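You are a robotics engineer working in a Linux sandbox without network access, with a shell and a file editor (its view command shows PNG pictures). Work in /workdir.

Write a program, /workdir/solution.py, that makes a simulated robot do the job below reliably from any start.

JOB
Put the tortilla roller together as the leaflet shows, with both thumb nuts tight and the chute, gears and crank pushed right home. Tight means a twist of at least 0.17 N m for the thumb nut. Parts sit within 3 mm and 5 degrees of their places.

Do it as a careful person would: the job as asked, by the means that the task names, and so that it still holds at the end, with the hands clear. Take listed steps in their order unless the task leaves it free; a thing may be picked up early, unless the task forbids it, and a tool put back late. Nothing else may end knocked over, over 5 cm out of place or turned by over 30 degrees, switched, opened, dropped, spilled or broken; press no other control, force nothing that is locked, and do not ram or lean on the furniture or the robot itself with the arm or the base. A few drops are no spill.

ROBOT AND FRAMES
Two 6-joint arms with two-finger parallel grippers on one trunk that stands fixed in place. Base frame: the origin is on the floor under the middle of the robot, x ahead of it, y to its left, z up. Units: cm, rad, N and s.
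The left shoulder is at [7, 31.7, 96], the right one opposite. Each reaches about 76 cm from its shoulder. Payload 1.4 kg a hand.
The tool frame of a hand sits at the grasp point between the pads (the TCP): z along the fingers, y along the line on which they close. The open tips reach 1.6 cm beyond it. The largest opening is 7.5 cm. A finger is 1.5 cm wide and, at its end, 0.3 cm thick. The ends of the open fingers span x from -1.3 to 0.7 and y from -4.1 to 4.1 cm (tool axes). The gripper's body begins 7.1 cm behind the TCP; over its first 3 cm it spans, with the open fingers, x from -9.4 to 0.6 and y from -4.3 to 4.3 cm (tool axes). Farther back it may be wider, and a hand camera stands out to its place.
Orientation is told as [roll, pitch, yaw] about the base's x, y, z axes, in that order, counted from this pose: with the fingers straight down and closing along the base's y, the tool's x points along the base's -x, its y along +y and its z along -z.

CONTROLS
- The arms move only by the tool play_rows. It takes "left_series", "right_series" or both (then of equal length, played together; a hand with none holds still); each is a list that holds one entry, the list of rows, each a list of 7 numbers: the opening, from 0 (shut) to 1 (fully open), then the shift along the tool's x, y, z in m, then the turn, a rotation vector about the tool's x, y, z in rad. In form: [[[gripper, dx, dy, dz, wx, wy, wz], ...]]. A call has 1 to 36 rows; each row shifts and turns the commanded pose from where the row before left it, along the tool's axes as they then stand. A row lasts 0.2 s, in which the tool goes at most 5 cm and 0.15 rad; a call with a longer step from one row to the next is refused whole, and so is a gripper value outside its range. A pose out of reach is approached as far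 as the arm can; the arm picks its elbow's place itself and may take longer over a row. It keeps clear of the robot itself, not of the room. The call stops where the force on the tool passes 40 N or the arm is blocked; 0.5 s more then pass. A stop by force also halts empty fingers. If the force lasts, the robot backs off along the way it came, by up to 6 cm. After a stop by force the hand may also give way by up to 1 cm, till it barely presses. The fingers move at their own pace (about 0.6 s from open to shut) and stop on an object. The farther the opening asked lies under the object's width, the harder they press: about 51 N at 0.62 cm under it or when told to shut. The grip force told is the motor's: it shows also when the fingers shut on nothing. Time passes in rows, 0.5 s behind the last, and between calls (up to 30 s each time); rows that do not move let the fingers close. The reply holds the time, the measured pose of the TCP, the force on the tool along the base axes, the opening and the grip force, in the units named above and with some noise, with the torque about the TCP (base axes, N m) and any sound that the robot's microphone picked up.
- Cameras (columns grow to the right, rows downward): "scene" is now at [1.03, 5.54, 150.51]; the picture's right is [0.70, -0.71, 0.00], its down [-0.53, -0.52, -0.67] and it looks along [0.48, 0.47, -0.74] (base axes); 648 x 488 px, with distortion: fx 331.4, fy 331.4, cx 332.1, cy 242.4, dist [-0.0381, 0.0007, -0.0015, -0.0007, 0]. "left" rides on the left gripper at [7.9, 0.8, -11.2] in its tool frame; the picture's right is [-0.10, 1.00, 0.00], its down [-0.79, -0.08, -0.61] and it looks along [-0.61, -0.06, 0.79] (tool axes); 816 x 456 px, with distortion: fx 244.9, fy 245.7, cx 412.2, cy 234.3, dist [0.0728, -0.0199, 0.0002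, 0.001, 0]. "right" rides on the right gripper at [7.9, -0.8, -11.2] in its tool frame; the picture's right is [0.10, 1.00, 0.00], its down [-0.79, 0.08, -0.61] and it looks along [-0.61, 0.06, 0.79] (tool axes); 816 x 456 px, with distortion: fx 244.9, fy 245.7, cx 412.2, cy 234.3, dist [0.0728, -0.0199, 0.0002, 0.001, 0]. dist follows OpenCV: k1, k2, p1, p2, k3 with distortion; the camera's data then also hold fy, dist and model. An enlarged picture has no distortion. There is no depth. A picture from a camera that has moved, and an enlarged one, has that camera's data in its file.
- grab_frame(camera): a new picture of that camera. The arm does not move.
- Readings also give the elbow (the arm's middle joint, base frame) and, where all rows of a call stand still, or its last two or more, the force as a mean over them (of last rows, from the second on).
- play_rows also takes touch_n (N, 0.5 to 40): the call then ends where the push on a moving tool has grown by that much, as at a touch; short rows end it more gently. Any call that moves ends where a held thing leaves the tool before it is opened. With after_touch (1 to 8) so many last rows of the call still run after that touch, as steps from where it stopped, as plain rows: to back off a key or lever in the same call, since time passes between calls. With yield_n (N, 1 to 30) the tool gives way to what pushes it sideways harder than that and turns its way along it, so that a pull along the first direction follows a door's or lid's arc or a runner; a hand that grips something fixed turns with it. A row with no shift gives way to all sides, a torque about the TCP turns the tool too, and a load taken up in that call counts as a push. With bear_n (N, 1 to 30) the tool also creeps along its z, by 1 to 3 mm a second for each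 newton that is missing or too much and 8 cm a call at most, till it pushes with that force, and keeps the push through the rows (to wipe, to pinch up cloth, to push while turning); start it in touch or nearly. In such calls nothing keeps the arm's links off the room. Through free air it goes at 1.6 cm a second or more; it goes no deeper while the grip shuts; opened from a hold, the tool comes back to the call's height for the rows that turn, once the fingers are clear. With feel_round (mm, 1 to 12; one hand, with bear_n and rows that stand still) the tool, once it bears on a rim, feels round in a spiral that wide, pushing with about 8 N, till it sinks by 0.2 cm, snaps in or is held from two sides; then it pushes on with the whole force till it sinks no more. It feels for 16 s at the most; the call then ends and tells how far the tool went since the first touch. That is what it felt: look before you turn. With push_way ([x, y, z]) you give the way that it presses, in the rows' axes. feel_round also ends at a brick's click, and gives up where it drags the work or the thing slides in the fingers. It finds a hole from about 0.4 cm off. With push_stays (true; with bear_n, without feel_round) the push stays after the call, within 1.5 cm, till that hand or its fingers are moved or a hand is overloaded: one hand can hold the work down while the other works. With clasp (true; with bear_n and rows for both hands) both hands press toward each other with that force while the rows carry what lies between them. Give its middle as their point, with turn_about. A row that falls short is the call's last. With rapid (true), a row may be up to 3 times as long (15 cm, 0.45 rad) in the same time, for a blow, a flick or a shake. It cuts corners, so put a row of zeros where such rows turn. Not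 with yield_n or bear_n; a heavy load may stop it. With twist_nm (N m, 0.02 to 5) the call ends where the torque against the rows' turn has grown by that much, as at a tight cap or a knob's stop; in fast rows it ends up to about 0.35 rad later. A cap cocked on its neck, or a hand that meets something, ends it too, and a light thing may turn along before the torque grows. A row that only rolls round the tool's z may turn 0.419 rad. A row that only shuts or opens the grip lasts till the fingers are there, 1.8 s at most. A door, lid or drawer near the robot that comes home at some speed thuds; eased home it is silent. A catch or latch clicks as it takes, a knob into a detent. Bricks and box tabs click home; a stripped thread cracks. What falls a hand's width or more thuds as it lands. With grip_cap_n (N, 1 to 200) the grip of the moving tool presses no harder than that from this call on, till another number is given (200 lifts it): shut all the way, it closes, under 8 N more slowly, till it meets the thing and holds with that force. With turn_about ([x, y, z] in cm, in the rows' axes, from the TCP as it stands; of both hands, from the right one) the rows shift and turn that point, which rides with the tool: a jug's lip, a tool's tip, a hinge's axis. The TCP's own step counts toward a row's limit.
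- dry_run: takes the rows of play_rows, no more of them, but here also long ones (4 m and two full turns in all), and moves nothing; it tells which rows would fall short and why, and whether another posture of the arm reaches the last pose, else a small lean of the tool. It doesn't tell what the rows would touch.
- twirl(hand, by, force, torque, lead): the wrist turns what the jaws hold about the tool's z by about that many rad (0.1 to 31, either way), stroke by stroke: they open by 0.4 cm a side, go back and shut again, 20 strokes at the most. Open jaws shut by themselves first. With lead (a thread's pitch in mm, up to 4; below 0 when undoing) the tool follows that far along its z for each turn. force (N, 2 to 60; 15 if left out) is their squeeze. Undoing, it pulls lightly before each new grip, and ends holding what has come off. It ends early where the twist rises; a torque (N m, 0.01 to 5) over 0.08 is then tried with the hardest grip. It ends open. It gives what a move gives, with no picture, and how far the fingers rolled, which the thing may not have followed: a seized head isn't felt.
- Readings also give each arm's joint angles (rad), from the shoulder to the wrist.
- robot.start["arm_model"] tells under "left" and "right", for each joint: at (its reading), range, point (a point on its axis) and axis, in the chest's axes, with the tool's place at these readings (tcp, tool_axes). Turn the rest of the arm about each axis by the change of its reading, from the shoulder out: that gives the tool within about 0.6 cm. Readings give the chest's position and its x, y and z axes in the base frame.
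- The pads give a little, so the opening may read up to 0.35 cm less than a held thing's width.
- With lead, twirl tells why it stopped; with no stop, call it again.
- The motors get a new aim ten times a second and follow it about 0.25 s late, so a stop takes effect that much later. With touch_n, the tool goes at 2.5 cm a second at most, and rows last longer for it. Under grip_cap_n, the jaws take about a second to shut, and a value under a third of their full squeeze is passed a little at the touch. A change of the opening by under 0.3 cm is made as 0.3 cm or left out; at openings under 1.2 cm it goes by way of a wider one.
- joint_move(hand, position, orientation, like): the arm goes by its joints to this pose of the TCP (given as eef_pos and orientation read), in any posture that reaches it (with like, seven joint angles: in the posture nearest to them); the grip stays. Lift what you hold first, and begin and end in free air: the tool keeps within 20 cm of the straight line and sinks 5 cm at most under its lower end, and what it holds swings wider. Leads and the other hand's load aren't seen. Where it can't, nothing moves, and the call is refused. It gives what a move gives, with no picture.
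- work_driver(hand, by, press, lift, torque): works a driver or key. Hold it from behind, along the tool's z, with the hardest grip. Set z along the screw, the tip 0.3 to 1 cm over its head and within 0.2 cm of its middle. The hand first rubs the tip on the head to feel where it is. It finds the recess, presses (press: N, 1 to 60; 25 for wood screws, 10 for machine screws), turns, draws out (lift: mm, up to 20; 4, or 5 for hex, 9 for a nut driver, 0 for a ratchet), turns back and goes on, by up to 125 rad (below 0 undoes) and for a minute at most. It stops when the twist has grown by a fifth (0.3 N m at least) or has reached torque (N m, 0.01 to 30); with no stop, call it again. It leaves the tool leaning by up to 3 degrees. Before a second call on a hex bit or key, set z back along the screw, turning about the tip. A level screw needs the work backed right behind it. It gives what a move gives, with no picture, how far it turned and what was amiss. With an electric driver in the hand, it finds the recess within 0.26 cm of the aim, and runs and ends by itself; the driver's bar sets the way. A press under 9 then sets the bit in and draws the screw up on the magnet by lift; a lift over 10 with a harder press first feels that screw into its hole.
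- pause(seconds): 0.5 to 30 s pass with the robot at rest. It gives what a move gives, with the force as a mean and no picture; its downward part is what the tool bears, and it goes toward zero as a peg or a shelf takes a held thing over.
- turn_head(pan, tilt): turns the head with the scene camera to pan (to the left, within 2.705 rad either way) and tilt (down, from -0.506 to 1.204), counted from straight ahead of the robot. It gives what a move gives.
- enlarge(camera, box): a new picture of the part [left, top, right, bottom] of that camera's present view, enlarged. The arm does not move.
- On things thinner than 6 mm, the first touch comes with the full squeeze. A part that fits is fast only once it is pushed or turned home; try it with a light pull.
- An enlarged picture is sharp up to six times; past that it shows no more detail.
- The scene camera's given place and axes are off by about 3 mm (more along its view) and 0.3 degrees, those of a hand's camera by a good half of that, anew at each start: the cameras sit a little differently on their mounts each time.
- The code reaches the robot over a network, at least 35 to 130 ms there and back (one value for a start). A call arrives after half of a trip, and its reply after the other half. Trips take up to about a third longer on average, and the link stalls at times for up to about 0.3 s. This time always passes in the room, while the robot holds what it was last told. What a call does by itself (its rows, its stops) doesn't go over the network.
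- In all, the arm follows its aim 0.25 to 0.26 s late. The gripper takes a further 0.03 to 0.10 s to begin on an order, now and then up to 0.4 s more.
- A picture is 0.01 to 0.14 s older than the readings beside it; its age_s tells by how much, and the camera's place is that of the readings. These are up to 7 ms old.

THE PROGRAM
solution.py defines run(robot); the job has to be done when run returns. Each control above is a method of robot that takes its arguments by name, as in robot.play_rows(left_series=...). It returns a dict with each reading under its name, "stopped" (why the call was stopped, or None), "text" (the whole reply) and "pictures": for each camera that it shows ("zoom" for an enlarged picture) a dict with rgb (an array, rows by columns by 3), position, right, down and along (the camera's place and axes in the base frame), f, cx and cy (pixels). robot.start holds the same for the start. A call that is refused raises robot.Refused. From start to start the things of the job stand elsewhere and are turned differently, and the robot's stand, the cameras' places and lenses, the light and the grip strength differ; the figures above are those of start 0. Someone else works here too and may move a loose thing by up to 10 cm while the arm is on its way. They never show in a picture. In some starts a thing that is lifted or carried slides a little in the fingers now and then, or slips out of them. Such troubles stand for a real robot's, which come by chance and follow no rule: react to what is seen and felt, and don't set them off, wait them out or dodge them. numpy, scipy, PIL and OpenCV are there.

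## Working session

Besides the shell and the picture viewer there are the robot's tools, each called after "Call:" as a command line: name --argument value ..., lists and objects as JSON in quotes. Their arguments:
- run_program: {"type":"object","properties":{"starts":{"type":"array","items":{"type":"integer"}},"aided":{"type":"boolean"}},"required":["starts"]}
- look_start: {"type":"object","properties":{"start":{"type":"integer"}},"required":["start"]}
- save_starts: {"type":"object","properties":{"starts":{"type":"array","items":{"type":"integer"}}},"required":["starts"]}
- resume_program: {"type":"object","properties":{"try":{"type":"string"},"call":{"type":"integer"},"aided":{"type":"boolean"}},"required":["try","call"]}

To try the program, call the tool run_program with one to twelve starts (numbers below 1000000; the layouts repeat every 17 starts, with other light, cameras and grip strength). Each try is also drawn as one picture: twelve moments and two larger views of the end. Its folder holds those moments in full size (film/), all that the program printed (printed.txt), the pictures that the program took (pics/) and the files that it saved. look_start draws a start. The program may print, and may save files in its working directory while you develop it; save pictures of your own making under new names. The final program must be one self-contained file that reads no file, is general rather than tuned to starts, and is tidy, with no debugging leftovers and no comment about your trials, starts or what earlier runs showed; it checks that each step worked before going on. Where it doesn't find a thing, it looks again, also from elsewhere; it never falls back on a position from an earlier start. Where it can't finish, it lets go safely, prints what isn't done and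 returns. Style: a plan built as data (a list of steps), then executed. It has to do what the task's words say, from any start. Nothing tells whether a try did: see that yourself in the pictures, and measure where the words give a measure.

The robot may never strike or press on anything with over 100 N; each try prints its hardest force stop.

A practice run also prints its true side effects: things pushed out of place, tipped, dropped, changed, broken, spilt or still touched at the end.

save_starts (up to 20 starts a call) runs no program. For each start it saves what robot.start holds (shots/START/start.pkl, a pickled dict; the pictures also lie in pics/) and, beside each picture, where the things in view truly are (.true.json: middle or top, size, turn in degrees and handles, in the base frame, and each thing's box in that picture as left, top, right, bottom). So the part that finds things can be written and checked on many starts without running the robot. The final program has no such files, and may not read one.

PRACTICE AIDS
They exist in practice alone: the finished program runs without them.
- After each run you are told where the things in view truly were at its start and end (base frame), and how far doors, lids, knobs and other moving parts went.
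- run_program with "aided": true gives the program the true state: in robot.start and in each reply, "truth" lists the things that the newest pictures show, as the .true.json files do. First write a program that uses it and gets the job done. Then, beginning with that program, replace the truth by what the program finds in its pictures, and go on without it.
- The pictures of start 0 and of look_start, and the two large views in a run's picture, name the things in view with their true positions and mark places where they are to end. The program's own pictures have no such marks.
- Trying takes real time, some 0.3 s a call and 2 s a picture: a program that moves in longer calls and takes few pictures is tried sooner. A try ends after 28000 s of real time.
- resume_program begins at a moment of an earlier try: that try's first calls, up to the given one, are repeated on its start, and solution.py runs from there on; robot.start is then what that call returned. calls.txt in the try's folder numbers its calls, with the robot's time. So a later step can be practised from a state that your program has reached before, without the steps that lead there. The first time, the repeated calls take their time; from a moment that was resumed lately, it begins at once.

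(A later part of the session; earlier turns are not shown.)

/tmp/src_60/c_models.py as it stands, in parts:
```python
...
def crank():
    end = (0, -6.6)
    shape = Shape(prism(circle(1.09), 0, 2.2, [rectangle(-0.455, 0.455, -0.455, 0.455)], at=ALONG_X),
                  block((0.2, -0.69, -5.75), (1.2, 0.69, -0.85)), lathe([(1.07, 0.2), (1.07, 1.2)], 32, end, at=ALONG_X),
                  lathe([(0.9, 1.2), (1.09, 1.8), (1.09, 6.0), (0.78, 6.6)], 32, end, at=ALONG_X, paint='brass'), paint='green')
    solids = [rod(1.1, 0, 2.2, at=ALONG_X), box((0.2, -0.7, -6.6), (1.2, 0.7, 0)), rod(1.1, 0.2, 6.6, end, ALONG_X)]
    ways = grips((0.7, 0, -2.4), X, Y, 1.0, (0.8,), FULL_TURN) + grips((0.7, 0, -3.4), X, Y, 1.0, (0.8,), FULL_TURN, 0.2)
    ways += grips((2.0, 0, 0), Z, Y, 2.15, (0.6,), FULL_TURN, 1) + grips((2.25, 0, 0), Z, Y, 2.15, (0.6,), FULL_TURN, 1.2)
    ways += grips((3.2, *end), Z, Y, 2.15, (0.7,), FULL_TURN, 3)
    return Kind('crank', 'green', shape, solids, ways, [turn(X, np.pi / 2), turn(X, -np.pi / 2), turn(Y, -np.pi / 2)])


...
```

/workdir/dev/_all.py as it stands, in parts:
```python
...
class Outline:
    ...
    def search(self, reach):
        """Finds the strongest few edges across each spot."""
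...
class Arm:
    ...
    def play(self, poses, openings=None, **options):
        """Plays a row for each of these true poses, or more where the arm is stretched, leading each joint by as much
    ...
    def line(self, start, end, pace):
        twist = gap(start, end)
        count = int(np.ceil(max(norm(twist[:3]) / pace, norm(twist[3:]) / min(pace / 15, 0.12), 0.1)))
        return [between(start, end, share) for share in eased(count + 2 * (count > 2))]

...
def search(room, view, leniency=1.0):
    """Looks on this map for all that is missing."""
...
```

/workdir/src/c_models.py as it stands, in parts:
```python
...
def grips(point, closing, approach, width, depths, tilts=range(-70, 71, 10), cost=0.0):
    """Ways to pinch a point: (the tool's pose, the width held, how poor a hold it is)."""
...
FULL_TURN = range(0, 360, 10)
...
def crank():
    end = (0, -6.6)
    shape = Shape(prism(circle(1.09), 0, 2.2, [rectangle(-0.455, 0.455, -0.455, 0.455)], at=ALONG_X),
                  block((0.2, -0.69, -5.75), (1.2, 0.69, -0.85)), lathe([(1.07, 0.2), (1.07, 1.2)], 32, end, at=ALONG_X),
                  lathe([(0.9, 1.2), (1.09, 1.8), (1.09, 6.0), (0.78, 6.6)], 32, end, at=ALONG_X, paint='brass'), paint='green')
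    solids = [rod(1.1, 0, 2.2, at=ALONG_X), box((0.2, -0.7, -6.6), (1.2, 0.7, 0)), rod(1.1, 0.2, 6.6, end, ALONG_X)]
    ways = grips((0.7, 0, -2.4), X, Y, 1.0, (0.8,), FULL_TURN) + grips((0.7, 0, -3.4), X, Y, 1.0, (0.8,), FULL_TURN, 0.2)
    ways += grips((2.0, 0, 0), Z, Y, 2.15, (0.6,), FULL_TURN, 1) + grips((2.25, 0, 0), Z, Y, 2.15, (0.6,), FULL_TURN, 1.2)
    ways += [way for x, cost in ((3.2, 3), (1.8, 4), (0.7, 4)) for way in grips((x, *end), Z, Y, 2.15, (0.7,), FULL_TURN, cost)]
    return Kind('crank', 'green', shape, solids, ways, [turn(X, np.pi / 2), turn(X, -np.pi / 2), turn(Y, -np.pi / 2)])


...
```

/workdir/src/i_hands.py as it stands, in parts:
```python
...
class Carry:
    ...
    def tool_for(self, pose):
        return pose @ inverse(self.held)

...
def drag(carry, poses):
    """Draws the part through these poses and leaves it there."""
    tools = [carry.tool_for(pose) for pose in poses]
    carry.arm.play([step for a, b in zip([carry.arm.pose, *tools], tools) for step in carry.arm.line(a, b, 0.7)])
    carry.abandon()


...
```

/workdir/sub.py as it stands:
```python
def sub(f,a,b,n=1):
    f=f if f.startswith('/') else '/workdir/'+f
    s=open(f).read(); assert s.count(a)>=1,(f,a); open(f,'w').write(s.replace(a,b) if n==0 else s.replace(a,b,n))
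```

```bash
cd /workdir; cat > /tmp/slips.py <<'E'
import glob,re,sys
for f in sorted(glob.glob('/workdir/runs/0[3-6]*_start*/log.txt')):
    L=[l for l in open(f) if 'fit#' not in l]
    for i,l in enumerate(L):
        if l.startswith('   call') and 'held thing left' in l:
            prev=next((x for x in L[i::-1] if x.startswith(' hold') and 'NONE' not in x),'')
            ent=next((x for x in L[i::-1] if x.startswith(' entry') or x.startswith(' hold')),'')
            lg=next((x for x in L[i:i+6] if 'let go' in x),'')
            nx=next((x for x in L[i:] if x.startswith(' hold')),'')
            g=lambda s,k:(re.search(k+r'=\[(.*?)\]',s) or [0,''])[1]
            print(f.split('/')[-2],prev.split()[1] if prev else '',prev.split('w=')[1][:3] if prev else '','|',re.sub(r'\s+',' ',lg.strip()[6:].split(']')[0]),'| z',re.sub(r'\s+',' ',g(ent,'z')),'| next',nx.split()[1] if nx else '',re.sub(r'\s+',' ',g(nx,'p')))
E
python /tmp/slips.py; ls runs | grep -E "^0[3-6]" | cut -c1-3 | uniq -c | awk '$1>3' | tr '\n' ' '
```

```text
045_start0 chute 0.3 |  [20.11 -2.26 2.51 | z -0. 0.34 -0.94 | next chute 14.9 -6.4 4. 
045_start11 nut 2.3 |  | z  0.07 0.42 -0.91 | next nut  -9.8 -18.4 1.8
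045_start3 nut 2.3 |  | z -0.09 0.49 -0.87 | next gear -25.2 -16.2 3.6
045_start6 nut 2.3 |  [-0.5 -9.31 13.04 | z  0.08 0.49 -0.87 | next nut  5. -17.9 2.1
047_start10 nut 2.3 |  | z  0.08 0.41 -0.91 | next nut  4.4 -17.1 1.9
047_start15 nut 2.3 |  | z  0.07 0.42 -0.91 | next nut  2.2 -20.3 1.9
047_start2 nut 2.3 |  | z  0.11 0.63 -0.77 | next gear -32. -18.6 3.7
047_start4 crank 2.1 |  [ -6.38 -15.4 9.98 | z  0. 1. -0.06 | next crank  -9. -20.5 1.7
047_start4 crank 2.1 |  [ -6.21 -13.72 10.59 | z -0. 1. -0.04 | next crank  -7.1 -18.3 2.1
049_start21 nut 2.3 |  | z  0.08 0.42 -0.91 | next nut  6. -17.2 1.9
049_start22 gear 4.0 |  [-27.42 -10.72 3.27 | z -0.34 0.7 -0.63 | next gear -31.1 -9.8 4.2
049_start26 nut 2.3 |  | z  0.07 0.41 -0.91 | next nut  -9.3 -21.6 1.8
049_start27 plain 4.0 |  [-25.02 15.55 4.19 | z  0.08 0.4 -0.91 | next plain -24.5 16.7 2.9
053_start24 chute 0.3 |  [19.54 -5.1 10.38 | z -0. 0.5 -0.87 | next chute 25.1 -7.8 3.4
053_start30 bar 1.8 |  [39.62 -3.71 4.55 | z  0.25 0.44 -0.86 | next chute 25.2 8.1 3.2
053_start30 plain 1.2 |  [-20.37 11.48 11.75 | z -0. -0. -1. | next plain -28.8 17. 2.5
053_start30 gear 4.0 |  [-22.53 -2.42 6.65 | z  0.18 0.2 -0.96 | next gear -26.6 -5.1 3.8
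053_start34 nut 2.3 |  [ 3.15 -13.65 11.16 | z -0.29 0.55 -0.78 | next nut  14.8 -24.6 1.7
054_start35 forming 4.0 |  [-25.26 2.95 8.5  | z -0. 0.34 -0.94 | next forming -27.3 2.5 3.8
054_start35 bar 1.8 |  [-12.28 -17.93 0.95 | z  0.17 0.31 -0.94 | next bar -12.7 -18.5 2.6
054_start37 chute 0.3 |  [20.18 -1.53 6.68 | z -0. 0.5 -0.87 | next chute 26.3 -3.8 3.4
054_start38 nut 2.3 |  | z  0.07 0.42 -0.91 | next nut  6.8 -16.6 1.9
054_start39 nut 2.3 |  | z  0.11 0.63 -0.77 | next nut -20.9 -17.9 1.9
054_start39 gear 4.0 |  [-23.23 -4.57 8.98 | z  0.81 0.14 -0.57 | next gear -30.3 -11.1 3.8
054_start40 nut 2.3 |  | z -0.12 0.63 -0.77 | next gear -24.3 -2.5 3.8
054_start51 nut 2.3 |  | z  0.49 -0.01 -0.87 | next nut  -4.6 -21. 2. 
054_start51 nut 2.3 |  | z -0.33 0.55 -0.77 | next gear -29.7 -16.3 3.8
055_start44 nut 2.3 |  | z  0.08 0.42 -0.91 | next nut  4.5 -17.1 1.8
055_start47 plain 3.0 |  | z  0.75 0.41 -0.52 | next plain -24. 12.8 2.9
055_start47 nut 2.3 |  | z  0.09 0.57 -0.82 | next nut  19.9 -16.3 2. 
055_start47 gear 4.0 |  [-14.39 -8.13 7.53 | z  0.82 0.5 -0.28 | next gear -16.8 -8.3 3.1
055_start49 plain 4.0 |  [-18.07 11.33 14.91 | z -0.01 0.5 -0.87 | next plain -27. 21.1 2.2
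055_start50 chute 0.3 |  [19.53 1.89 7.46 | z  0. 0.64 -0.77 | next chute 26.3 -3.9 3.2
055_start68 nut 2.3 |  | z -0.1 0.57 -0.82 | next nut  -4.6 -20.9 2. 
055_start68 nut 2.3 |  | z -0.31 0.49 -0.81 | next gear -30.1 -16.4 3.9
055_start68 nut 2.3 |  | z -0.31 0.49 -0.81 | next gear -30.1 -16.4 3.9
059_start56 forming 4.0 |  [-27.21 -3.33 12.73 | z  0. 0.34 -0.94 | next forming -27.4 -3.6 3.8
059_start56 bar 1.8 |  [13.11 -9.62 6.66 | z -0. 0.5 -0.86 | next bar  9.9 -11.4 2.1
059_start56 gear 4.0 |  [-12.72 -2.1 9.84 | z  0.64 0.65 -0.41 | next gear -11.7 12.6 2.1
059_start58 bar 1.8 |  [13.99 -9.44 6.71 | z  0. 0.51 -0.86 | next bar 17.9 -9.5 2.1
059_start58 nut 2.3 |  | z -0.12 0.69 -0.71 | next gear -22.9 -5.1 3.2
059_start59 nut 2.3 |  | z  0.11 0.63 -0.77 | next gear -15. -9. 3.9
059_start60 forming 4.0 |  [-22.79 -2.17 11.75 | z -0.12 0.33 -0.94 | next forming -25. -5.4 3.8
059_start62 bar 1.8 |  [14.39 -9.06 15.69 | z -0. 0.5 -0.86 | next bar  10.1 -17.6 2.7
061_start74 nut 2.3 |  | z  0.08 0.49 -0.87 | next nut  8.9 -18.6 1.9
061_start74 nut 2.3 |  | z  0.08 0.49 -0.87 | next nut  8.9 -18.6 1.9
063_start81 plain 2.7 |  | z  0.75 0.44 -0.49 | next plain -32.6 16.3 2.6
063_start83 nut 2.3 |  | z  0.08 0.42 -0.9  | next nut  2.3 -20.4 1.8
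063_start84 nut 2.3 |  | z  0.07 0.42 -0.91 | next nut  13. -11.8 1.9
063_start84 hopper 0.3 |  [27.54 10.83 11.7  | z -0. 0.87 -0.5  | next hopper 36.1 5.8 7.3
063_start85 chute 0.3 |  [20.75 3.44 9.31 | z -0.01 0.64 -0.77 | next chute 19.5 -4.9 3.2
063_start86 bar 1.8 |  [11.03 -7.57 14.43 | z -0. 0.35 -0.94 | next bar  15.4 -10.5 2.2
063_start86 crank 2.1 |  [12.82 -2.24 9.48 | z -0.5 0.71 -0.5  | next NONE 
063_start87 nut 2.3 |  | z -0.12 0.69 -0.71 | next gear -31.5 -18.2 3.9
063_start89 nut 2.3 |  | z  0.07 0.42 -0.91 | next nut  6.1 -17.3 1.9
      8 045       9 047       9 049       9 053       9 054      10 055      10 059      10 060      10 061      12 063 
```

```bash
cd /workdir; python - <<'E'
from sub import sub
sub('src/c_models.py',"    ways += [way for x, cost in ((3.2, 3), (1.8, 4), (0.7, 4)) for way in grips((x, *end), Z, Y, 2.15, (0.7,), FULL_TURN, cost)]\n","    ways += grips((3.2, *end), Z, Y, 2.15, (0.7,), FULL_TURN, 3)\n")
sub('src/i_hands.py','''    """Draws the part through these poses and leaves it there."""
    tools = [carry.tool_for(pose) for pose in poses]
    carry.arm.play([step for a, b in zip([carry.arm.pose, *tools], tools) for step in carry.arm.line(a, b, 0.7)])
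''','''    """Draws the part through these poses, if the fingers have got hold of it, and leaves it there."""
    tools = [carry.tool_for(pose) for pose in poses]
    if carry.arm.opening > 0.1:
        carry.arm.play([step for a, b in zip([carry.arm.pose, *tools], tools) for step in carry.arm.line(a, b, 0.7)])
''')
E
echo '{"setbacks":4,"verb":1,"cap":2600}' > dev/opt.json; ./mk.sh full; cat solution.py | head -20; cp -r src /tmp/src_68
```

```text
import sys
sys.dont_write_bytecode=True
sys.path.insert(0,'/workdir/dev')
from full import run
```

Call:
run_program --starts '[93,94,95,96,97,98,99,100,101,102,103,104]'

```text
start 93: the program ran to its end; ended at 1243 s after 820 calls; force stops 0; side effects: none; picture: runs/068_start93/film.png
truly, at the start (base frame, cm): tortilla chute middle [59.6, -10.2, 76.9], turned 124.0 degrees; plain roller middle [71.1, 27.2, 76.0], turned 83.0 degrees; forming roller middle [51.5, 32.5, 76.8], turned -79.0 degrees; bearing bar middle [33.3, 6.2, 75.0], turned 153.0 degrees; bearing bar middle [43.1, -0.7, 75.0], turned 45.0 degrees; roller gear middle [43.6, 34.7, 76.8], turned -79.0 degrees; roller gear middle [45.8, 22.3, 76.8], turned 105.0 degrees; roller crank middle [42.3, -9.4, 75.1], turned -84.0 degrees; dough hopper middle [58.2, -30.5, 77.9], turned -136.0 degrees; thumb nut middle [34.9, 13.5, 74.8], turned 149.0 degrees; thumb nut middle [40.9, 6.8, 74.8], turned -167.0 degrees; drying board middle [51.3, 32.6, 74.7], turned -79.0 degrees
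truly, at the end (base frame, cm): tortilla chute middle [53.5, 8.0, 78.1], turned -90.0 degrees; plain roller middle [56.6, 8.3, 83.5], turned -90.0 degrees; forming roller middle [52.4, 7.9, 83.5], turned -90.0 degrees; bearing bar middle [54.5, 15.8, 85.2], turned -90.0 degrees; bearing bar middle [54.5, 0.2, 85.2], turned 90.0 degrees; roller gear middle [52.4, 17.5, 83.4], turned 90.0 degrees; roller gear middle [56.6, 17.5, 83.4], turned 90.0 degrees; roller crank middle [55.5, -4.1, 84.4], turned -91.0 degrees; dough hopper middle [54.6, 8.0, 87.1], turned -90.0 degrees; thumb nut middle [54.5, 0.2, 87.0], turned 89.0 degrees; thumb nut middle [54.5, 15.8, 87.0], turned -164.0 degrees; drying board middle [51.1, 33.0, 74.7], turned -78.0 degrees
== end (call 818, t=1243, real 1621)
undone 0

start 94: the program ran to its end; ended at 1243 s after 814 calls; force stops 0; side effects: none; picture: runs/068_start94/film.png
truly, at the start (base frame, cm): tortilla chute middle [62.7, -9.8, 76.9], turned -173.0 degrees; plain roller middle [56.3, 40.9, 76.8], turned -89.0 degrees; forming roller middle [49.6, 34.6, 76.8], turned -88.0 degrees; bearing bar middle [37.8, 2.6, 75.0], turned 57.0 degrees; bearing bar middle [36.1, -23.7, 75.0], turned -48.0 degrees; roller gear middle [34.9, 45.1, 76.0], turned 76.0 degrees; roller gear middle [42.3, 31.1, 76.8], turned -88.0 degrees; roller crank middle [37.2, -14.0, 75.1], turned -74.0 degrees; dough hopper middle [61.6, -28.9, 77.9], turned 106.0 degrees; thumb nut middle [39.0, 19.8, 74.8], turned 134.0 degrees; thumb nut middle [40.7, 12.3, 74.8], turned 152.0 degrees; drying board middle [49.4, 34.8, 74.7], turned -88.0 degrees
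truly, at the end (base frame, cm): tortilla chute middle [53.4, 8.1, 78.1], turned -89.0 degrees; plain roller middle [56.6, 8.2, 83.5], turned -90.0 degrees; forming roller middle [52.4, 7.8, 83.5], turned -90.0 degrees; bearing bar middle [54.5, 0.2, 85.2], turned -91.0 degrees; bearing bar middle [54.5, 15.9, 85.2], turned 90.0 degrees; roller gear middle [52.4, 17.6, 83.4], turned -90.0 degrees; roller gear middle [56.5, 17.6, 83.4], turned -90.0 degrees; roller crank middle [55.5, -4.0, 84.4], turned -91.0 degrees; dough hopper middle [54.6, 8.1, 87.1], turned 90.0 degrees; thumb nut middle [54.5, 15.8, 87.0], turned 152.0 degrees; thumb nut middle [54.5, 0.2, 87.0], turned 43.0 degrees; drying board middle [49.4, 34.8, 74.7], turned -88.0 degrees
Setback at "clear the way for the chute": the bar is not held well.
Setback at "set the chute on the base": the chute is not where it was.
Setback at "set the chute on the base": the left arm was stopped: stopped in row 4 (left hand): the held thing left the tool; the commanded pose is now the measured one.
Setback at "put a gear on the forming roller": the left arm was stopped: stopped in row 6 (left hand): the held thing left the tool; the commanded pose is now the measured one.
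Setback at "set the hopper on the rods": the hopper is not in its place.
== end (call 812, t=1242, real 1619)
undone 0

start 95: the program ran to its end; ended at 1062 s after 675 calls; force stops 0; side effects: none; picture: runs/068_start95/film.png
truly, at the start (base frame, cm): tortilla chute middle [57.5, -11.4, 76.9], turned -79.0 degrees; plain roller middle [69.9, 33.0, 76.0], turned -102.0 degrees; forming roller middle [44.8, 36.7, 76.8], turned -80.0 degrees; bearing bar middle [32.3, -1.8, 75.0], turned 171.0 degrees; bearing bar middle [38.1, -3.6, 75.0], turned 170.0 degrees; roller gear middle [37.1, 36.8, 76.8], turned -90.0 degrees; roller gear middle [38.0, 32.2, 76.8], turned -80.0 degrees; roller crank middle [40.8, -20.4, 75.1], turned -61.0 degrees; dough hopper middle [57.9, -28.5, 77.9], turned 87.0 degrees; thumb nut middle [36.5, 14.5, 74.8], turned 12.0 degrees; thumb nut middle [37.5, 4.4, 74.8], turned 103.0 degrees; drying board middle [44.5, 36.8, 74.7], turned -80.0 degrees
truly, at the end (base frame, cm): tortilla chute middle [53.4, 7.8, 78.1], turned -90.0 degrees; plain roller middle [56.6, 8.2, 83.5], turned -90.0 degrees; forming roller middle [52.4, 7.8, 83.5], turned -90.0 degrees; bearing bar middle [54.5, 0.2, 85.2], turned -89.0 degrees; bearing bar middle [54.5, 15.7, 85.2], turned -90.0 degrees; roller gear middle [52.4, 17.5, 83.4], turned 90.0 degrees; roller gear middle [56.6, 17.4, 83.4], turned -90.0 degrees; roller crank middle [55.5, -4.0, 84.4], turned -91.0 degrees; dough hopper middle [54.6, 8.1, 87.1], turned 90.0 degrees; thumb nut middle [54.5, 15.8, 87.0], turned 58.0 degrees; thumb nut middle [54.5, 0.2, 87.0], turned 5.0 degrees; drying board middle [44.5, 36.8, 74.7], turned -80.0 degrees
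== end (call 673, t=1061, real 1402)
undone 0

start 96: the program ran to its end; ended at 1078 s after 645 calls; force stops 0; side effects: none; picture: runs/068_start96/film.png
truly, at the start (base frame, cm): tortilla chute middle [60.9, -9.0, 76.9], turned 85.0 degrees; plain roller middle [58.6, 39.5, 76.8], turned -82.0 degrees; forming roller middle [51.5, 38.1, 76.8], turned -82.0 degrees; bearing bar middle [46.8, -7.8, 75.0], turned -100.0 degrees; bearing bar middle [36.7, -2.5, 75.0], turned -33.0 degrees; roller gear middle [44.3, 36.1, 76.8], turned -55.0 degrees; roller gear middle [44.1, 30.1, 76.8], turned 170.0 degrees; roller crank middle [43.5, -23.8, 75.1], turned -62.0 degrees; dough hopper middle [63.1, -27.0, 77.9], turned 62.0 degrees; thumb nut middle [45.2, 22.0, 74.8], turned -28.0 degrees; thumb nut middle [36.6, 18.5, 74.8], turned 60.0 degrees; drying board middle [51.2, 38.3, 74.7], turned -82.0 degrees
truly, at the end (base frame, cm): tortilla chute middle [53.4, 7.8, 78.1], turned -90.0 degrees; plain roller middle [56.6, 8.3, 83.5], turned -90.0 degrees; forming roller middle [52.4, 7.8, 83.5], turned -90.0 degrees; bearing bar middle [54.5, 15.7, 85.2], turned -90.0 degrees; bearing bar middle [54.5, 0.3, 85.2], turned -90.0 degrees; roller gear middle [41.0, 35.1, 75.7], turned -173.0 degrees; roller gear middle [56.6, 17.4, 83.4], turned 90.0 degrees; roller crank middle [43.5, -23.8, 75.1], turned -62.0 degrees; dough hopper middle [63.1, -27.0, 77.9], turned 62.0 degrees; thumb nut middle [54.5, 15.8, 87.0], turned -16.0 degrees; thumb nut middle [54.5, 0.2, 87.0], turned -21.0 degrees; drying board middle [51.1, 38.3, 74.7], turned -83.0 degrees
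Setback at "put a gear on the forming roller": the left arm was stopped: stopped in row 8 (left hand): the held thing left the tool; the commanded pose is now the measured one.
Setback at "put a gear on the forming roller": the gear is not held well.
Setback at "put a gear on the forming roller": the gear is not where it was.
Setback at "put a gear on the forming roller": the gear is not where it was.
Setback at "put a gear on the forming roller": no gear is to be seen.
== end (call 643, t=1078, real 1435)
undone 8

start 97: the program ran to its end; ended at 888 s after 540 calls; force stops 0; side effects: none; picture: runs/068_start97/film.png
truly, at the start (base frame, cm): tortilla chute middle [64.8, -1.2, 76.9], turned 89.0 degrees; plain roller middle [58.9, 48.5, 76.8], turned -90.0 degrees; forming roller middle [51.7, 47.9, 76.8], turned -90.0 degrees; bearing bar middle [55.4, 29.5, 75.0], turned 95.0 degrees; bearing bar middle [47.3, -1.8, 75.0], turned -66.0 degrees; roller gear middle [44.3, 51.6, 76.8], turned -90.0 degrees; roller gear middle [38.9, 27.9, 76.1], turned -15.0 degrees; roller crank middle [41.5, -14.5, 75.1], turned -100.0 degrees; dough hopper middle [60.3, -18.0, 77.9], turned 174.0 degrees; thumb nut middle [40.7, 20.3, 74.8], turned 138.0 degrees; thumb nut middle [38.2, 11.9, 74.8], turned -59.0 degrees; drying board middle [51.5, 48.1, 74.7], turned -90.0 degrees
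truly, at the end (base frame, cm): tortilla chute middle [58.4, 17.8, 78.1], turned -90.0 degrees; plain roller middle [61.6, 18.2, 83.5], turned -90.0 degrees; forming roller middle [57.4, 17.8, 83.5], turned -90.0 degrees; bearing bar middle [59.5, 10.2, 85.2], turned 90.0 degrees; bearing bar middle [59.5, 25.8, 85.2], turned -92.0 degrees; roller gear middle [44.3, 51.6, 76.8], turned -90.0 degrees; roller gear middle [38.9, 27.9, 76.1], turned -15.0 degrees; roller crank middle [41.5, -14.5, 75.1], turned -100.0 degrees; dough hopper middle [60.3, -18.0, 77.9], turned 174.0 degrees; thumb nut middle [59.5, 25.8, 87.0], turned -158.0 degrees; thumb nut middle [43.7, 35.4, 75.1], turned -59.0 degrees; drying board middle [51.5, 48.1, 74.7], turned -90.0 degrees
Setback at "start a thumb nut on the right stud": the left arm was stopped: stopped in row 6 (left hand): the held thing left the tool; the commanded pose is now the measured one.
Setback at "start a thumb nut on the right stud": the nut is not where it was.
Setback at "start a thumb nut on the right stud": the nut is not where it was.
Setback at "start a thumb nut on the right stud": the nut is not where it was.
Setback at "start a thumb nut on the right stud": no nut is to be seen.
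== end (call 538, t=888, real 1213)
undone 12

start 98: the program ran to its end; ended at 1303 s after 781 calls; force stops 0; side effects: none; picture: runs/068_start98/film.png
truly, at the start (base frame, cm): tortilla chute middle [69.0, -22.0, 76.9], turned -105.0 degrees; plain roller middle [70.7, 15.9, 76.0], turned -99.0 degrees; forming roller middle [53.2, 23.5, 76.8], turned -90.0 degrees; bearing bar middle [52.0, -14.7, 75.0], turned -99.0 degrees; bearing bar middle [40.8, 4.0, 75.0], turned 175.0 degrees; roller gear middle [45.7, 27.2, 76.8], turned -90.0 degrees; roller gear middle [37.2, 19.1, 76.0], turned 43.0 degrees; roller crank middle [47.6, -27.6, 75.1], turned -58.0 degrees; dough hopper middle [63.1, -39.6, 77.9], turned -178.0 degrees; thumb nut middle [35.3, -4.7, 74.8], turned 74.0 degrees; thumb nut middle [38.5, -21.3, 74.8], turned 177.0 degrees; drying board middle [52.9, 23.7, 74.7], turned -90.0 degrees
truly, at the end (base frame, cm): tortilla chute middle [53.4, -1.8, 78.1], turned -90.0 degrees; plain roller middle [56.6, -1.7, 83.5], turned -90.0 degrees; forming roller middle [52.4, -2.3, 83.5], turned -90.0 degrees; bearing bar middle [54.5, -9.8, 85.2], turned -88.0 degrees; bearing bar middle [54.5, 5.8, 85.2], turned 90.0 degrees; roller gear middle [56.6, 7.5, 83.4], turned 90.0 degrees; roller gear middle [52.4, 7.5, 83.4], turned -90.0 degrees; roller crank middle [55.5, -14.1, 84.4], turned -90.0 degrees; dough hopper middle [54.6, -2.1, 87.1], turned -90.0 degrees; thumb nut middle [54.5, 5.8, 87.0], turned 123.0 degrees; thumb nut middle [54.5, -9.8, 87.0], turned 79.0 degrees; drying board middle [52.9, 23.7, 74.7], turned -90.0 degrees
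== end (call 779, t=1302, real 1726)
undone 0

start 99: the program ran to its end; ended at 1187 s after 746 calls; force stops 0; side effects: none; picture: runs/068_start99/film.png
truly, at the start (base frame, cm): tortilla chute middle [57.5, -11.5, 76.9], turned -89.0 degrees; plain roller middle [65.8, 24.5, 76.0], turned 48.0 degrees; forming roller middle [51.2, 35.3, 76.8], turned -90.0 degrees; bearing bar middle [66.2, 0.9, 75.1], turned -152.0 degrees; bearing bar middle [38.7, -6.0, 75.0], turned 148.0 degrees; roller gear middle [43.9, 33.1, 76.8], turned 83.0 degrees; roller gear middle [44.7, 27.1, 76.8], turned 142.0 degrees; roller crank middle [40.1, -23.7, 75.1], turned -112.0 degrees; dough hopper middle [55.5, -29.7, 77.9], turned 80.0 degrees; thumb nut middle [38.1, 18.4, 74.8], turned 39.0 degrees; thumb nut middle [34.4, 12.3, 74.8], turned 6.0 degrees; drying board middle [51.0, 35.5, 74.7], turned -90.0 degrees
truly, at the end (base frame, cm): tortilla chute middle [53.5, 7.8, 78.1], turned -90.0 degrees; plain roller middle [56.6, 8.2, 83.5], turned -90.0 degrees; forming roller middle [52.4, 7.8, 83.5], turned -90.0 degrees; bearing bar middle [54.5, 0.2, 85.2], turned 89.0 degrees; bearing bar middle [54.5, 15.7, 85.2], turned -90.0 degrees; roller gear middle [52.4, 17.5, 83.4], turned -90.0 degrees; roller gear middle [56.6, 17.4, 83.4], turned -90.0 degrees; roller crank middle [55.5, -3.9, 84.4], turned -90.0 degrees; dough hopper middle [54.6, 8.1, 87.1], turned 90.0 degrees; thumb nut middle [54.5, 15.8, 87.0], turned -61.0 degrees; thumb nut middle [54.5, 0.2, 87.0], turned -55.0 degrees; drying board middle [51.4, 36.0, 74.7], turned -90.0 degrees
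Setback at "set the hopper on the rods": the hopper is not in its place.
== end (call 744, t=1187, real 1549)
undone 0

start 100: the program ran to its end; ended at 1489 s after 1036 calls; force stops 0; side effects: none; picture: runs/068_start100/film.png
truly, at the start (base frame, cm): tortilla chute middle [54.1, -13.3, 76.9], turned 88.0 degrees; plain roller middle [67.2, 27.8, 76.0], turned 85.0 degrees; forming roller middle [49.2, 39.5, 76.8], turned -86.0 degrees; bearing bar middle [49.4, 19.3, 75.0], turned 115.0 degrees; bearing bar middle [41.6, 1.8, 75.0], turned 13.0 degrees; roller gear middle [41.6, 42.7, 76.8], turned -86.0 degrees; roller gear middle [42.0, 35.8, 76.8], turned -86.0 degrees; roller crank middle [39.5, -16.4, 75.1], turned -65.0 degrees; dough hopper middle [58.8, -29.8, 77.9], turned -87.0 degrees; thumb nut middle [38.4, 16.8, 74.8], turned 139.0 degrees; thumb nut middle [34.2, 6.6, 74.8], turned -12.0 degrees; drying board middle [49.0, 39.7, 74.7], turned -86.0 degrees
truly, at the end (base frame, cm): tortilla chute middle [53.4, 7.8, 78.1], turned -90.0 degrees; plain roller middle [56.6, 8.2, 83.5], turned -90.0 degrees; forming roller middle [52.4, 7.9, 83.5], turned -90.0 degrees; bearing bar middle [54.5, 0.2, 85.2], turned 90.0 degrees; bearing bar middle [54.5, 15.8, 85.2], turned 90.0 degrees; roller gear middle [52.4, 17.6, 83.4], turned 90.0 degrees; roller gear middle [56.6, 17.5, 83.4], turned 90.0 degrees; roller crank middle [55.5, -4.1, 84.3], turned -91.0 degrees; dough hopper middle [54.5, 8.0, 87.1], turned -90.0 degrees; thumb nut middle [54.5, 15.8, 87.0], turned 140.0 degrees; thumb nut middle [54.5, 0.2, 87.0], turned -113.0 degrees; drying board middle [49.0, 39.7, 74.7], turned -86.0 degrees
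Setback at "put the crank on the forming roller": the right arm was stopped: stopped in row 10 (right hand): the held thing left the tool; the commanded pose is now the measured one.
== end (call 1034, t=1488, real 1893)
undone 0

start 101: the program ran to its end; ended at 1027 s after 654 calls; force stops 0; side effects: none; picture: runs/068_start101/film.png
truly, at the start (base frame, cm): tortilla chute middle [55.9, -11.2, 76.9], turned -88.0 degrees; plain roller middle [57.6, 37.2, 76.8], turned -101.0 degrees; forming roller middle [50.5, 38.0, 76.8], turned -101.0 degrees; bearing bar middle [36.7, 5.0, 75.0], turned -28.0 degrees; bearing bar middle [45.1, -29.9, 75.0], turned -25.0 degrees; roller gear middle [42.9, 36.4, 76.8], turned 10.0 degrees; roller gear middle [41.1, 21.0, 76.0], turned 35.0 degrees; roller crank middle [38.2, -14.1, 75.1], turned -82.0 degrees; dough hopper middle [63.2, -30.4, 77.9], turned 94.0 degrees; thumb nut middle [37.7, 12.4, 74.8], turned 52.0 degrees; thumb nut middle [43.5, -5.3, 74.8], turned -38.0 degrees; drying board middle [50.3, 38.3, 74.7], turned -101.0 degrees
truly, at the end (base frame, cm): tortilla chute middle [53.4, 7.8, 78.1], turned -90.0 degrees; plain roller middle [56.6, 8.2, 83.5], turned -90.0 degrees; forming roller middle [52.4, 7.8, 83.5], turned -90.0 degrees; bearing bar middle [54.5, 15.9, 85.2], turned 90.0 degrees; bearing bar middle [54.5, 0.1, 85.2], turned 90.0 degrees; roller gear middle [52.4, 17.6, 83.4], turned -90.0 degrees; roller gear middle [56.7, 17.6, 83.4], turned 90.0 degrees; roller crank middle [55.5, -4.1, 84.4], turned -91.0 degrees; dough hopper middle [54.6, 8.1, 87.1], turned 90.0 degrees; thumb nut middle [54.5, 15.8, 87.0], turned 78.0 degrees; thumb nut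 middle [54.5, 0.2, 87.0], turned -54.0 degrees; drying board middle [50.3, 38.3, 74.7], turned -101.0 degrees
== end (call 652, t=1026, real 1326)
undone 0

start 102: the program ran to its end; ended at 1065 s after 703 calls; force stops 0; side effects: none; picture: runs/068_start102/film.png
truly, at the start (base frame, cm): tortilla chute middle [56.9, 28.0, 76.9], turned -2.0 degrees; plain roller middle [34.5, 63.0, 76.0], turned -49.0 degrees; forming roller middle [15.4, 55.9, 76.8], turned -50.0 degrees; bearing bar middle [42.0, 15.5, 75.0], turned 128.0 degrees; bearing bar middle [36.5, 24.8, 75.0], turned -122.0 degrees; roller gear middle [4.3, 59.4, 76.8], turned -58.0 degrees; roller gear middle [10.9, 49.5, 76.8], turned -111.0 degrees; roller crank middle [48.9, 10.8, 75.1], turned -66.0 degrees; dough hopper middle [74.9, 17.6, 77.9], turned -40.0 degrees; thumb nut middle [32.4, 48.1, 74.8], turned 31.0 degrees; thumb nut middle [25.5, 29.7, 74.8], turned -120.0 degrees; drying board middle [15.1, 55.9, 74.7], turned -50.0 degrees; tortilla roller leaflet middle [67.7, 53.6, 87.3], turned -51.0 degrees
truly, at the end (base frame, cm): tortilla chute middle [42.6, 40.1, 78.1], turned -45.0 degrees; plain roller middle [44.8, 42.3, 83.5], turned -45.0 degrees; forming roller middle [42.2, 39.0, 83.5], turned -45.0 degrees; bearing bar middle [49.1, 35.1, 85.2], turned 135.0 degrees; bearing bar middle [38.0, 46.2, 85.2], turned -45.0 degrees; roller gear middle [35.3, 45.8, 83.4], turned 135.0 degrees; roller gear middle [38.3, 48.9, 83.4], turned -45.0 degrees; roller crank middle [52.7, 32.9, 84.3], turned -46.0 degrees; dough hopper middle [43.6, 40.6, 87.1], turned -45.0 degrees; thumb nut middle [38.0, 46.2, 87.0], turned -174.0 degrees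; thumb nut middle [49.0, 35.1, 87.0], turned -175.0 degrees; drying board middle [15.1, 55.9, 74.7], turned -50.0 degrees
Setback at "put a bearing bar on the right wall": the bar is not where it was.
== end (call 701, t=1064, real 1388)
undone 0

start 103: the program ran to its end; ended at 1320 s after 845 calls; force stops 0; side effects: none; picture: runs/068_start103/film.png
truly, at the start (base frame, cm): tortilla chute middle [59.4, -10.7, 76.9], turned -92.0 degrees; plain roller middle [64.6, 35.9, 76.8], turned -87.0 degrees; forming roller middle [57.4, 35.1, 76.8], turned -87.0 degrees; bearing bar middle [69.0, 6.9, 75.0], turned -161.0 degrees; bearing bar middle [36.7, 12.9, 75.0], turned -118.0 degrees; roller gear middle [47.0, 42.5, 76.8], turned -55.0 degrees; roller gear middle [36.5, 26.2, 76.0], turned -37.0 degrees; roller crank middle [38.6, -25.3, 75.1], turned -92.0 degrees; dough hopper middle [54.3, -29.0, 77.9], turned -119.0 degrees; thumb nut middle [37.8, 6.0, 74.8], turned -88.0 degrees; thumb nut middle [41.1, -8.3, 74.8], turned 109.0 degrees; drying board middle [57.2, 35.3, 74.7], turned -87.0 degrees
truly, at the end (base frame, cm): tortilla chute middle [53.5, 7.9, 78.1], turned -90.0 degrees; plain roller middle [56.6, 8.2, 83.5], turned -90.0 degrees; forming roller middle [52.4, 7.9, 83.5], turned -90.0 degrees; bearing bar middle [54.5, 0.1, 85.2], turned -90.0 degrees; bearing bar middle [54.5, 15.8, 85.2], turned -93.0 degrees; roller gear middle [52.4, 17.7, 83.4], turned 89.0 degrees; roller gear middle [56.6, 17.4, 83.4], turned 89.0 degrees; roller crank middle [55.5, -4.1, 84.4], turned -92.0 degrees; dough hopper middle [54.6, 8.0, 87.1], turned -90.0 degrees; thumb nut middle [54.5, 15.8, 87.0], turned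 -151.0 degrees; thumb nut middle [54.5, 0.2, 87.0], turned 133.0 degrees
Setback at "put a gear on the forming roller": the gear is not where it was.
== end (call 843, t=1319, real 1677)
undone 0

start 104: the program ran to its end; ended at 1137 s after 758 calls; force stops 0; side effects: none; picture: runs/068_start104/film.png
truly, at the start (base frame, cm): tortilla chute middle [53.6, -9.5, 76.9], turned 94.0 degrees; plain roller middle [65.6, 35.8, 76.0], turned -77.0 degrees; forming roller middle [43.8, 34.6, 76.8], turned -84.0 degrees; bearing bar middle [41.7, -3.7, 75.0], turned -5.0 degrees; bearing bar middle [44.9, -33.2, 75.0], turned -145.0 degrees; roller gear middle [35.8, 50.7, 76.1], turned 1.0 degrees; roller gear middle [35.5, 39.8, 76.8], turned -19.0 degrees; roller crank middle [38.2, -17.8, 75.1], turned -98.0 degrees; dough hopper middle [65.8, -27.7, 77.9], turned 169.0 degrees; thumb nut middle [39.8, 18.6, 74.8], turned 95.0 degrees; thumb nut middle [40.8, 5.1, 74.8], turned 139.0 degrees; drying board middle [43.5, 34.8, 74.7], turned -84.0 degrees
truly, at the end (base frame, cm): tortilla chute middle [53.4, 7.8, 78.1], turned -90.0 degrees; plain roller middle [56.6, 8.3, 83.5], turned -90.0 degrees; forming roller middle [52.4, 7.9, 83.5], turned -90.0 degrees; bearing bar middle [54.5, 15.8, 85.2], turned 90.0 degrees; bearing bar middle [54.5, 0.3, 85.2], turned -90.0 degrees; roller gear middle [52.4, 17.5, 83.4], turned 90.0 degrees; roller gear middle [56.6, 17.5, 83.4], turned 90.0 degrees; roller crank middle [55.5, -4.0, 84.4], turned -90.0 degrees; dough hopper middle [54.5, 8.2, 87.1], turned -90.0 degrees; thumb nut middle [54.5, 15.8, 87.0], turned 115.0 degrees; thumb nut middle [54.5, 0.2, 87.0], turned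 112.0 degrees; drying board middle [43.5, 34.8, 74.7], turned -84.0 degrees
== end (call 756, t=1136, real 1455)
undone 0
```

```bash
cd /workdir; awk '/Setback/{f=1} f' runs/068_start96/log.txt | grep -v -E "^   call" | awk '!/fit#/ || /gear/' | cut -c1-140 | awk '/fit#/{n++; if(n%6!=1) next} 1' | head -90
```

```text
Setback at "put a gear on the forming roller": the left arm was stopped: stopped in row 8 (left hand): the held thing left the tool; the com
== put a gear on the forming roller AFTER SETBACK (call 531, t=885, real 1179)
  let go [-23.49  -7.89   6.27] [ 18.5 -12.4  77.7]
 square -23.5
   fit#471 gear m=0.44 w=0.37 n=427 d=[ 0.16 -0.02  0.18] [0.  0.1 3.7] 0.1s
   fit#477 gear m=0.40 w=0.31 n=427 d=[0.06 0.06 0.03] [-0.2  0.  -1.8] 0.0s
   fit#483 gear m=0.43 w=0.34 n=430 d=[ 0.2  -0.07  0.2 ] [-0.1  0.2  0.6] 0.0s
   fit#489 gear m=0.40 w=0.30 n=416 d=[0.08 0.04 0.19] [-0.3  0.2  2.5] 0.0s
   fit#495 gear m=0.84 w=0.83 n=410 d=[ 0.13 -0.2  -0.23] [ 0.4 -2.   3.3] 0.0s
   fit#501 gear m=0.83 w=0.83 n=405 d=[ 0.13 -0.21 -0.23] [-1.4 -2.5 -3.6] 0.0s
   fit#507 gear m=0.83 w=0.83 n=412 d=[ 0.13 -0.2  -0.23] [-0.3 -2.2 -0.1] 0.0s
   fit#513 gear m=0.40 w=0.33 n=460 d=[-0.19  0.16  0.38] [ 0.7  0.4 -3.6] 0.0s
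 hold gear left cost=2.2 w=4.0 p=[-26.  -11.7   3.5] z=[-0.23  0.38 -0.9 ] y=[-0.92 -0.39  0.07]
   fit#519 gear m=0.84 w=0.83 n=406 d=[ 0.3   0.12 -0.25] [ 0.8 -0.8  2.4] 0.1s
 hold gear left cost=2.3 w=4.0 p=[-26.1 -11.6   3.6] z=[-0.24  0.39 -0.89] y=[-0.92 -0.39  0.08]
  grip 3.98
  let go [-26.52 -10.63   2.61] [ 65.9 -56.1  80.8]
Setback at "put a gear on the forming roller": the gear is not held well.
== put a gear on the forming roller AFTER SETBACK (call 562, t=945, real 1257)
 square -23.4
   fit#545 gear m=0.24 w=0.23 n=417 d=[-0.15  0.08  0.29] [-0.2  0.1  4.8] 0.1s
   fit#551 gear m=0.24 w=0.22 n=428 d=[ 0.1  -0.18  0.16] [-0.2 -0.1  3.7] 0.0s
   fit#557 gear m=0.28 w=0.25 n=412 d=[-0.16  0.11  0.28] [-0.3  0.1  6.4] 0.0s
   fit#563 gear m=0.26 w=0.25 n=437 d=[-0.14  0.17  0.33] [0.2 0.  9.9] 0.0s
   fit#569 gear m=0.26 w=0.25 n=428 d=[-0.09  0.09  0.39] [-0.   0.8  8. ] 0.0s
   fit#575 gear m=0.26 w=0.25 n=421 d=[ 0.03 -0.    0.03] [-3.5 -3.3 -8.9] 0.0s
   fit#581 gear m=0.24 w=0.24 n=457 d=[-0.09  0.19  0.18] [-4.   1.5 10.1] 0.0s
   fit#587 gear m=0.35 w=0.34 n=450 d=[-0.15 -0.22 -0.1 ] [ 3.1 -2.6  2.7] 0.0s
Setback at "put a gear on the forming roller": the gear is not where it was.
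== put a gear on the forming roller AFTER SETBACK (call 578, t=966, real 1301)
 square -23.4
   fit#613 gear m=0.25 w=0.24 n=416 d=[ 0.13 -0.27  0.04] [-0.  -0.1  5.6] 0.1s
   fit#619 gear m=0.27 w=0.26 n=423 d=[-0.19  0.14  0.35] [-0.2  0.2  8.2] 0.0s
   fit#625 gear m=0.24 w=0.20 n=425 d=[-0.16 -0.19 -0.21] [ 0.1 -0.3 -0.8] 0.0s
   fit#631 gear m=0.26 w=0.25 n=427 d=[ 0.11 -0.24  0.1 ] [-0.2 -0.   5.8] 0.0s
   fit#637 gear m=0.26 w=0.25 n=430 d=[-0.04  0.03  0.14] [-1.7  0.2  5. ] 0.0s
   fit#643 gear m=0.23 w=0.20 n=413 d=[-0.01 -0.03  0.07] [-1.3  2.1  7.8] 0.0s
   fit#649 gear m=0.24 w=0.22 n=443 d=[ 0.11 -0.19  0.19] [ 3.2  0.8 -0. ] 0.0s
   fit#655 gear m=0.34 w=0.30 n=452 d=[-0.07  0.08  0.22] [-0.  -0.4 -1.8] 0.0s
Setback at "put a gear on the forming roller": the gear is not where it was.
== put a gear on the forming roller AFTER SETBACK (call 600, t=999, real 1346)
Setback at "put a gear on the forming roller": no gear is to be seen.
== end (call 643, t=1078, real 1435)
{'turn_head': 1, 'n_turn_head': 1, 'grab_frame': 2, 'n_grab_frame': 2, 'play_rows': 939, 'n_play_rows': 428, 'enlarge': 223, 'n_enlarge': 21
```

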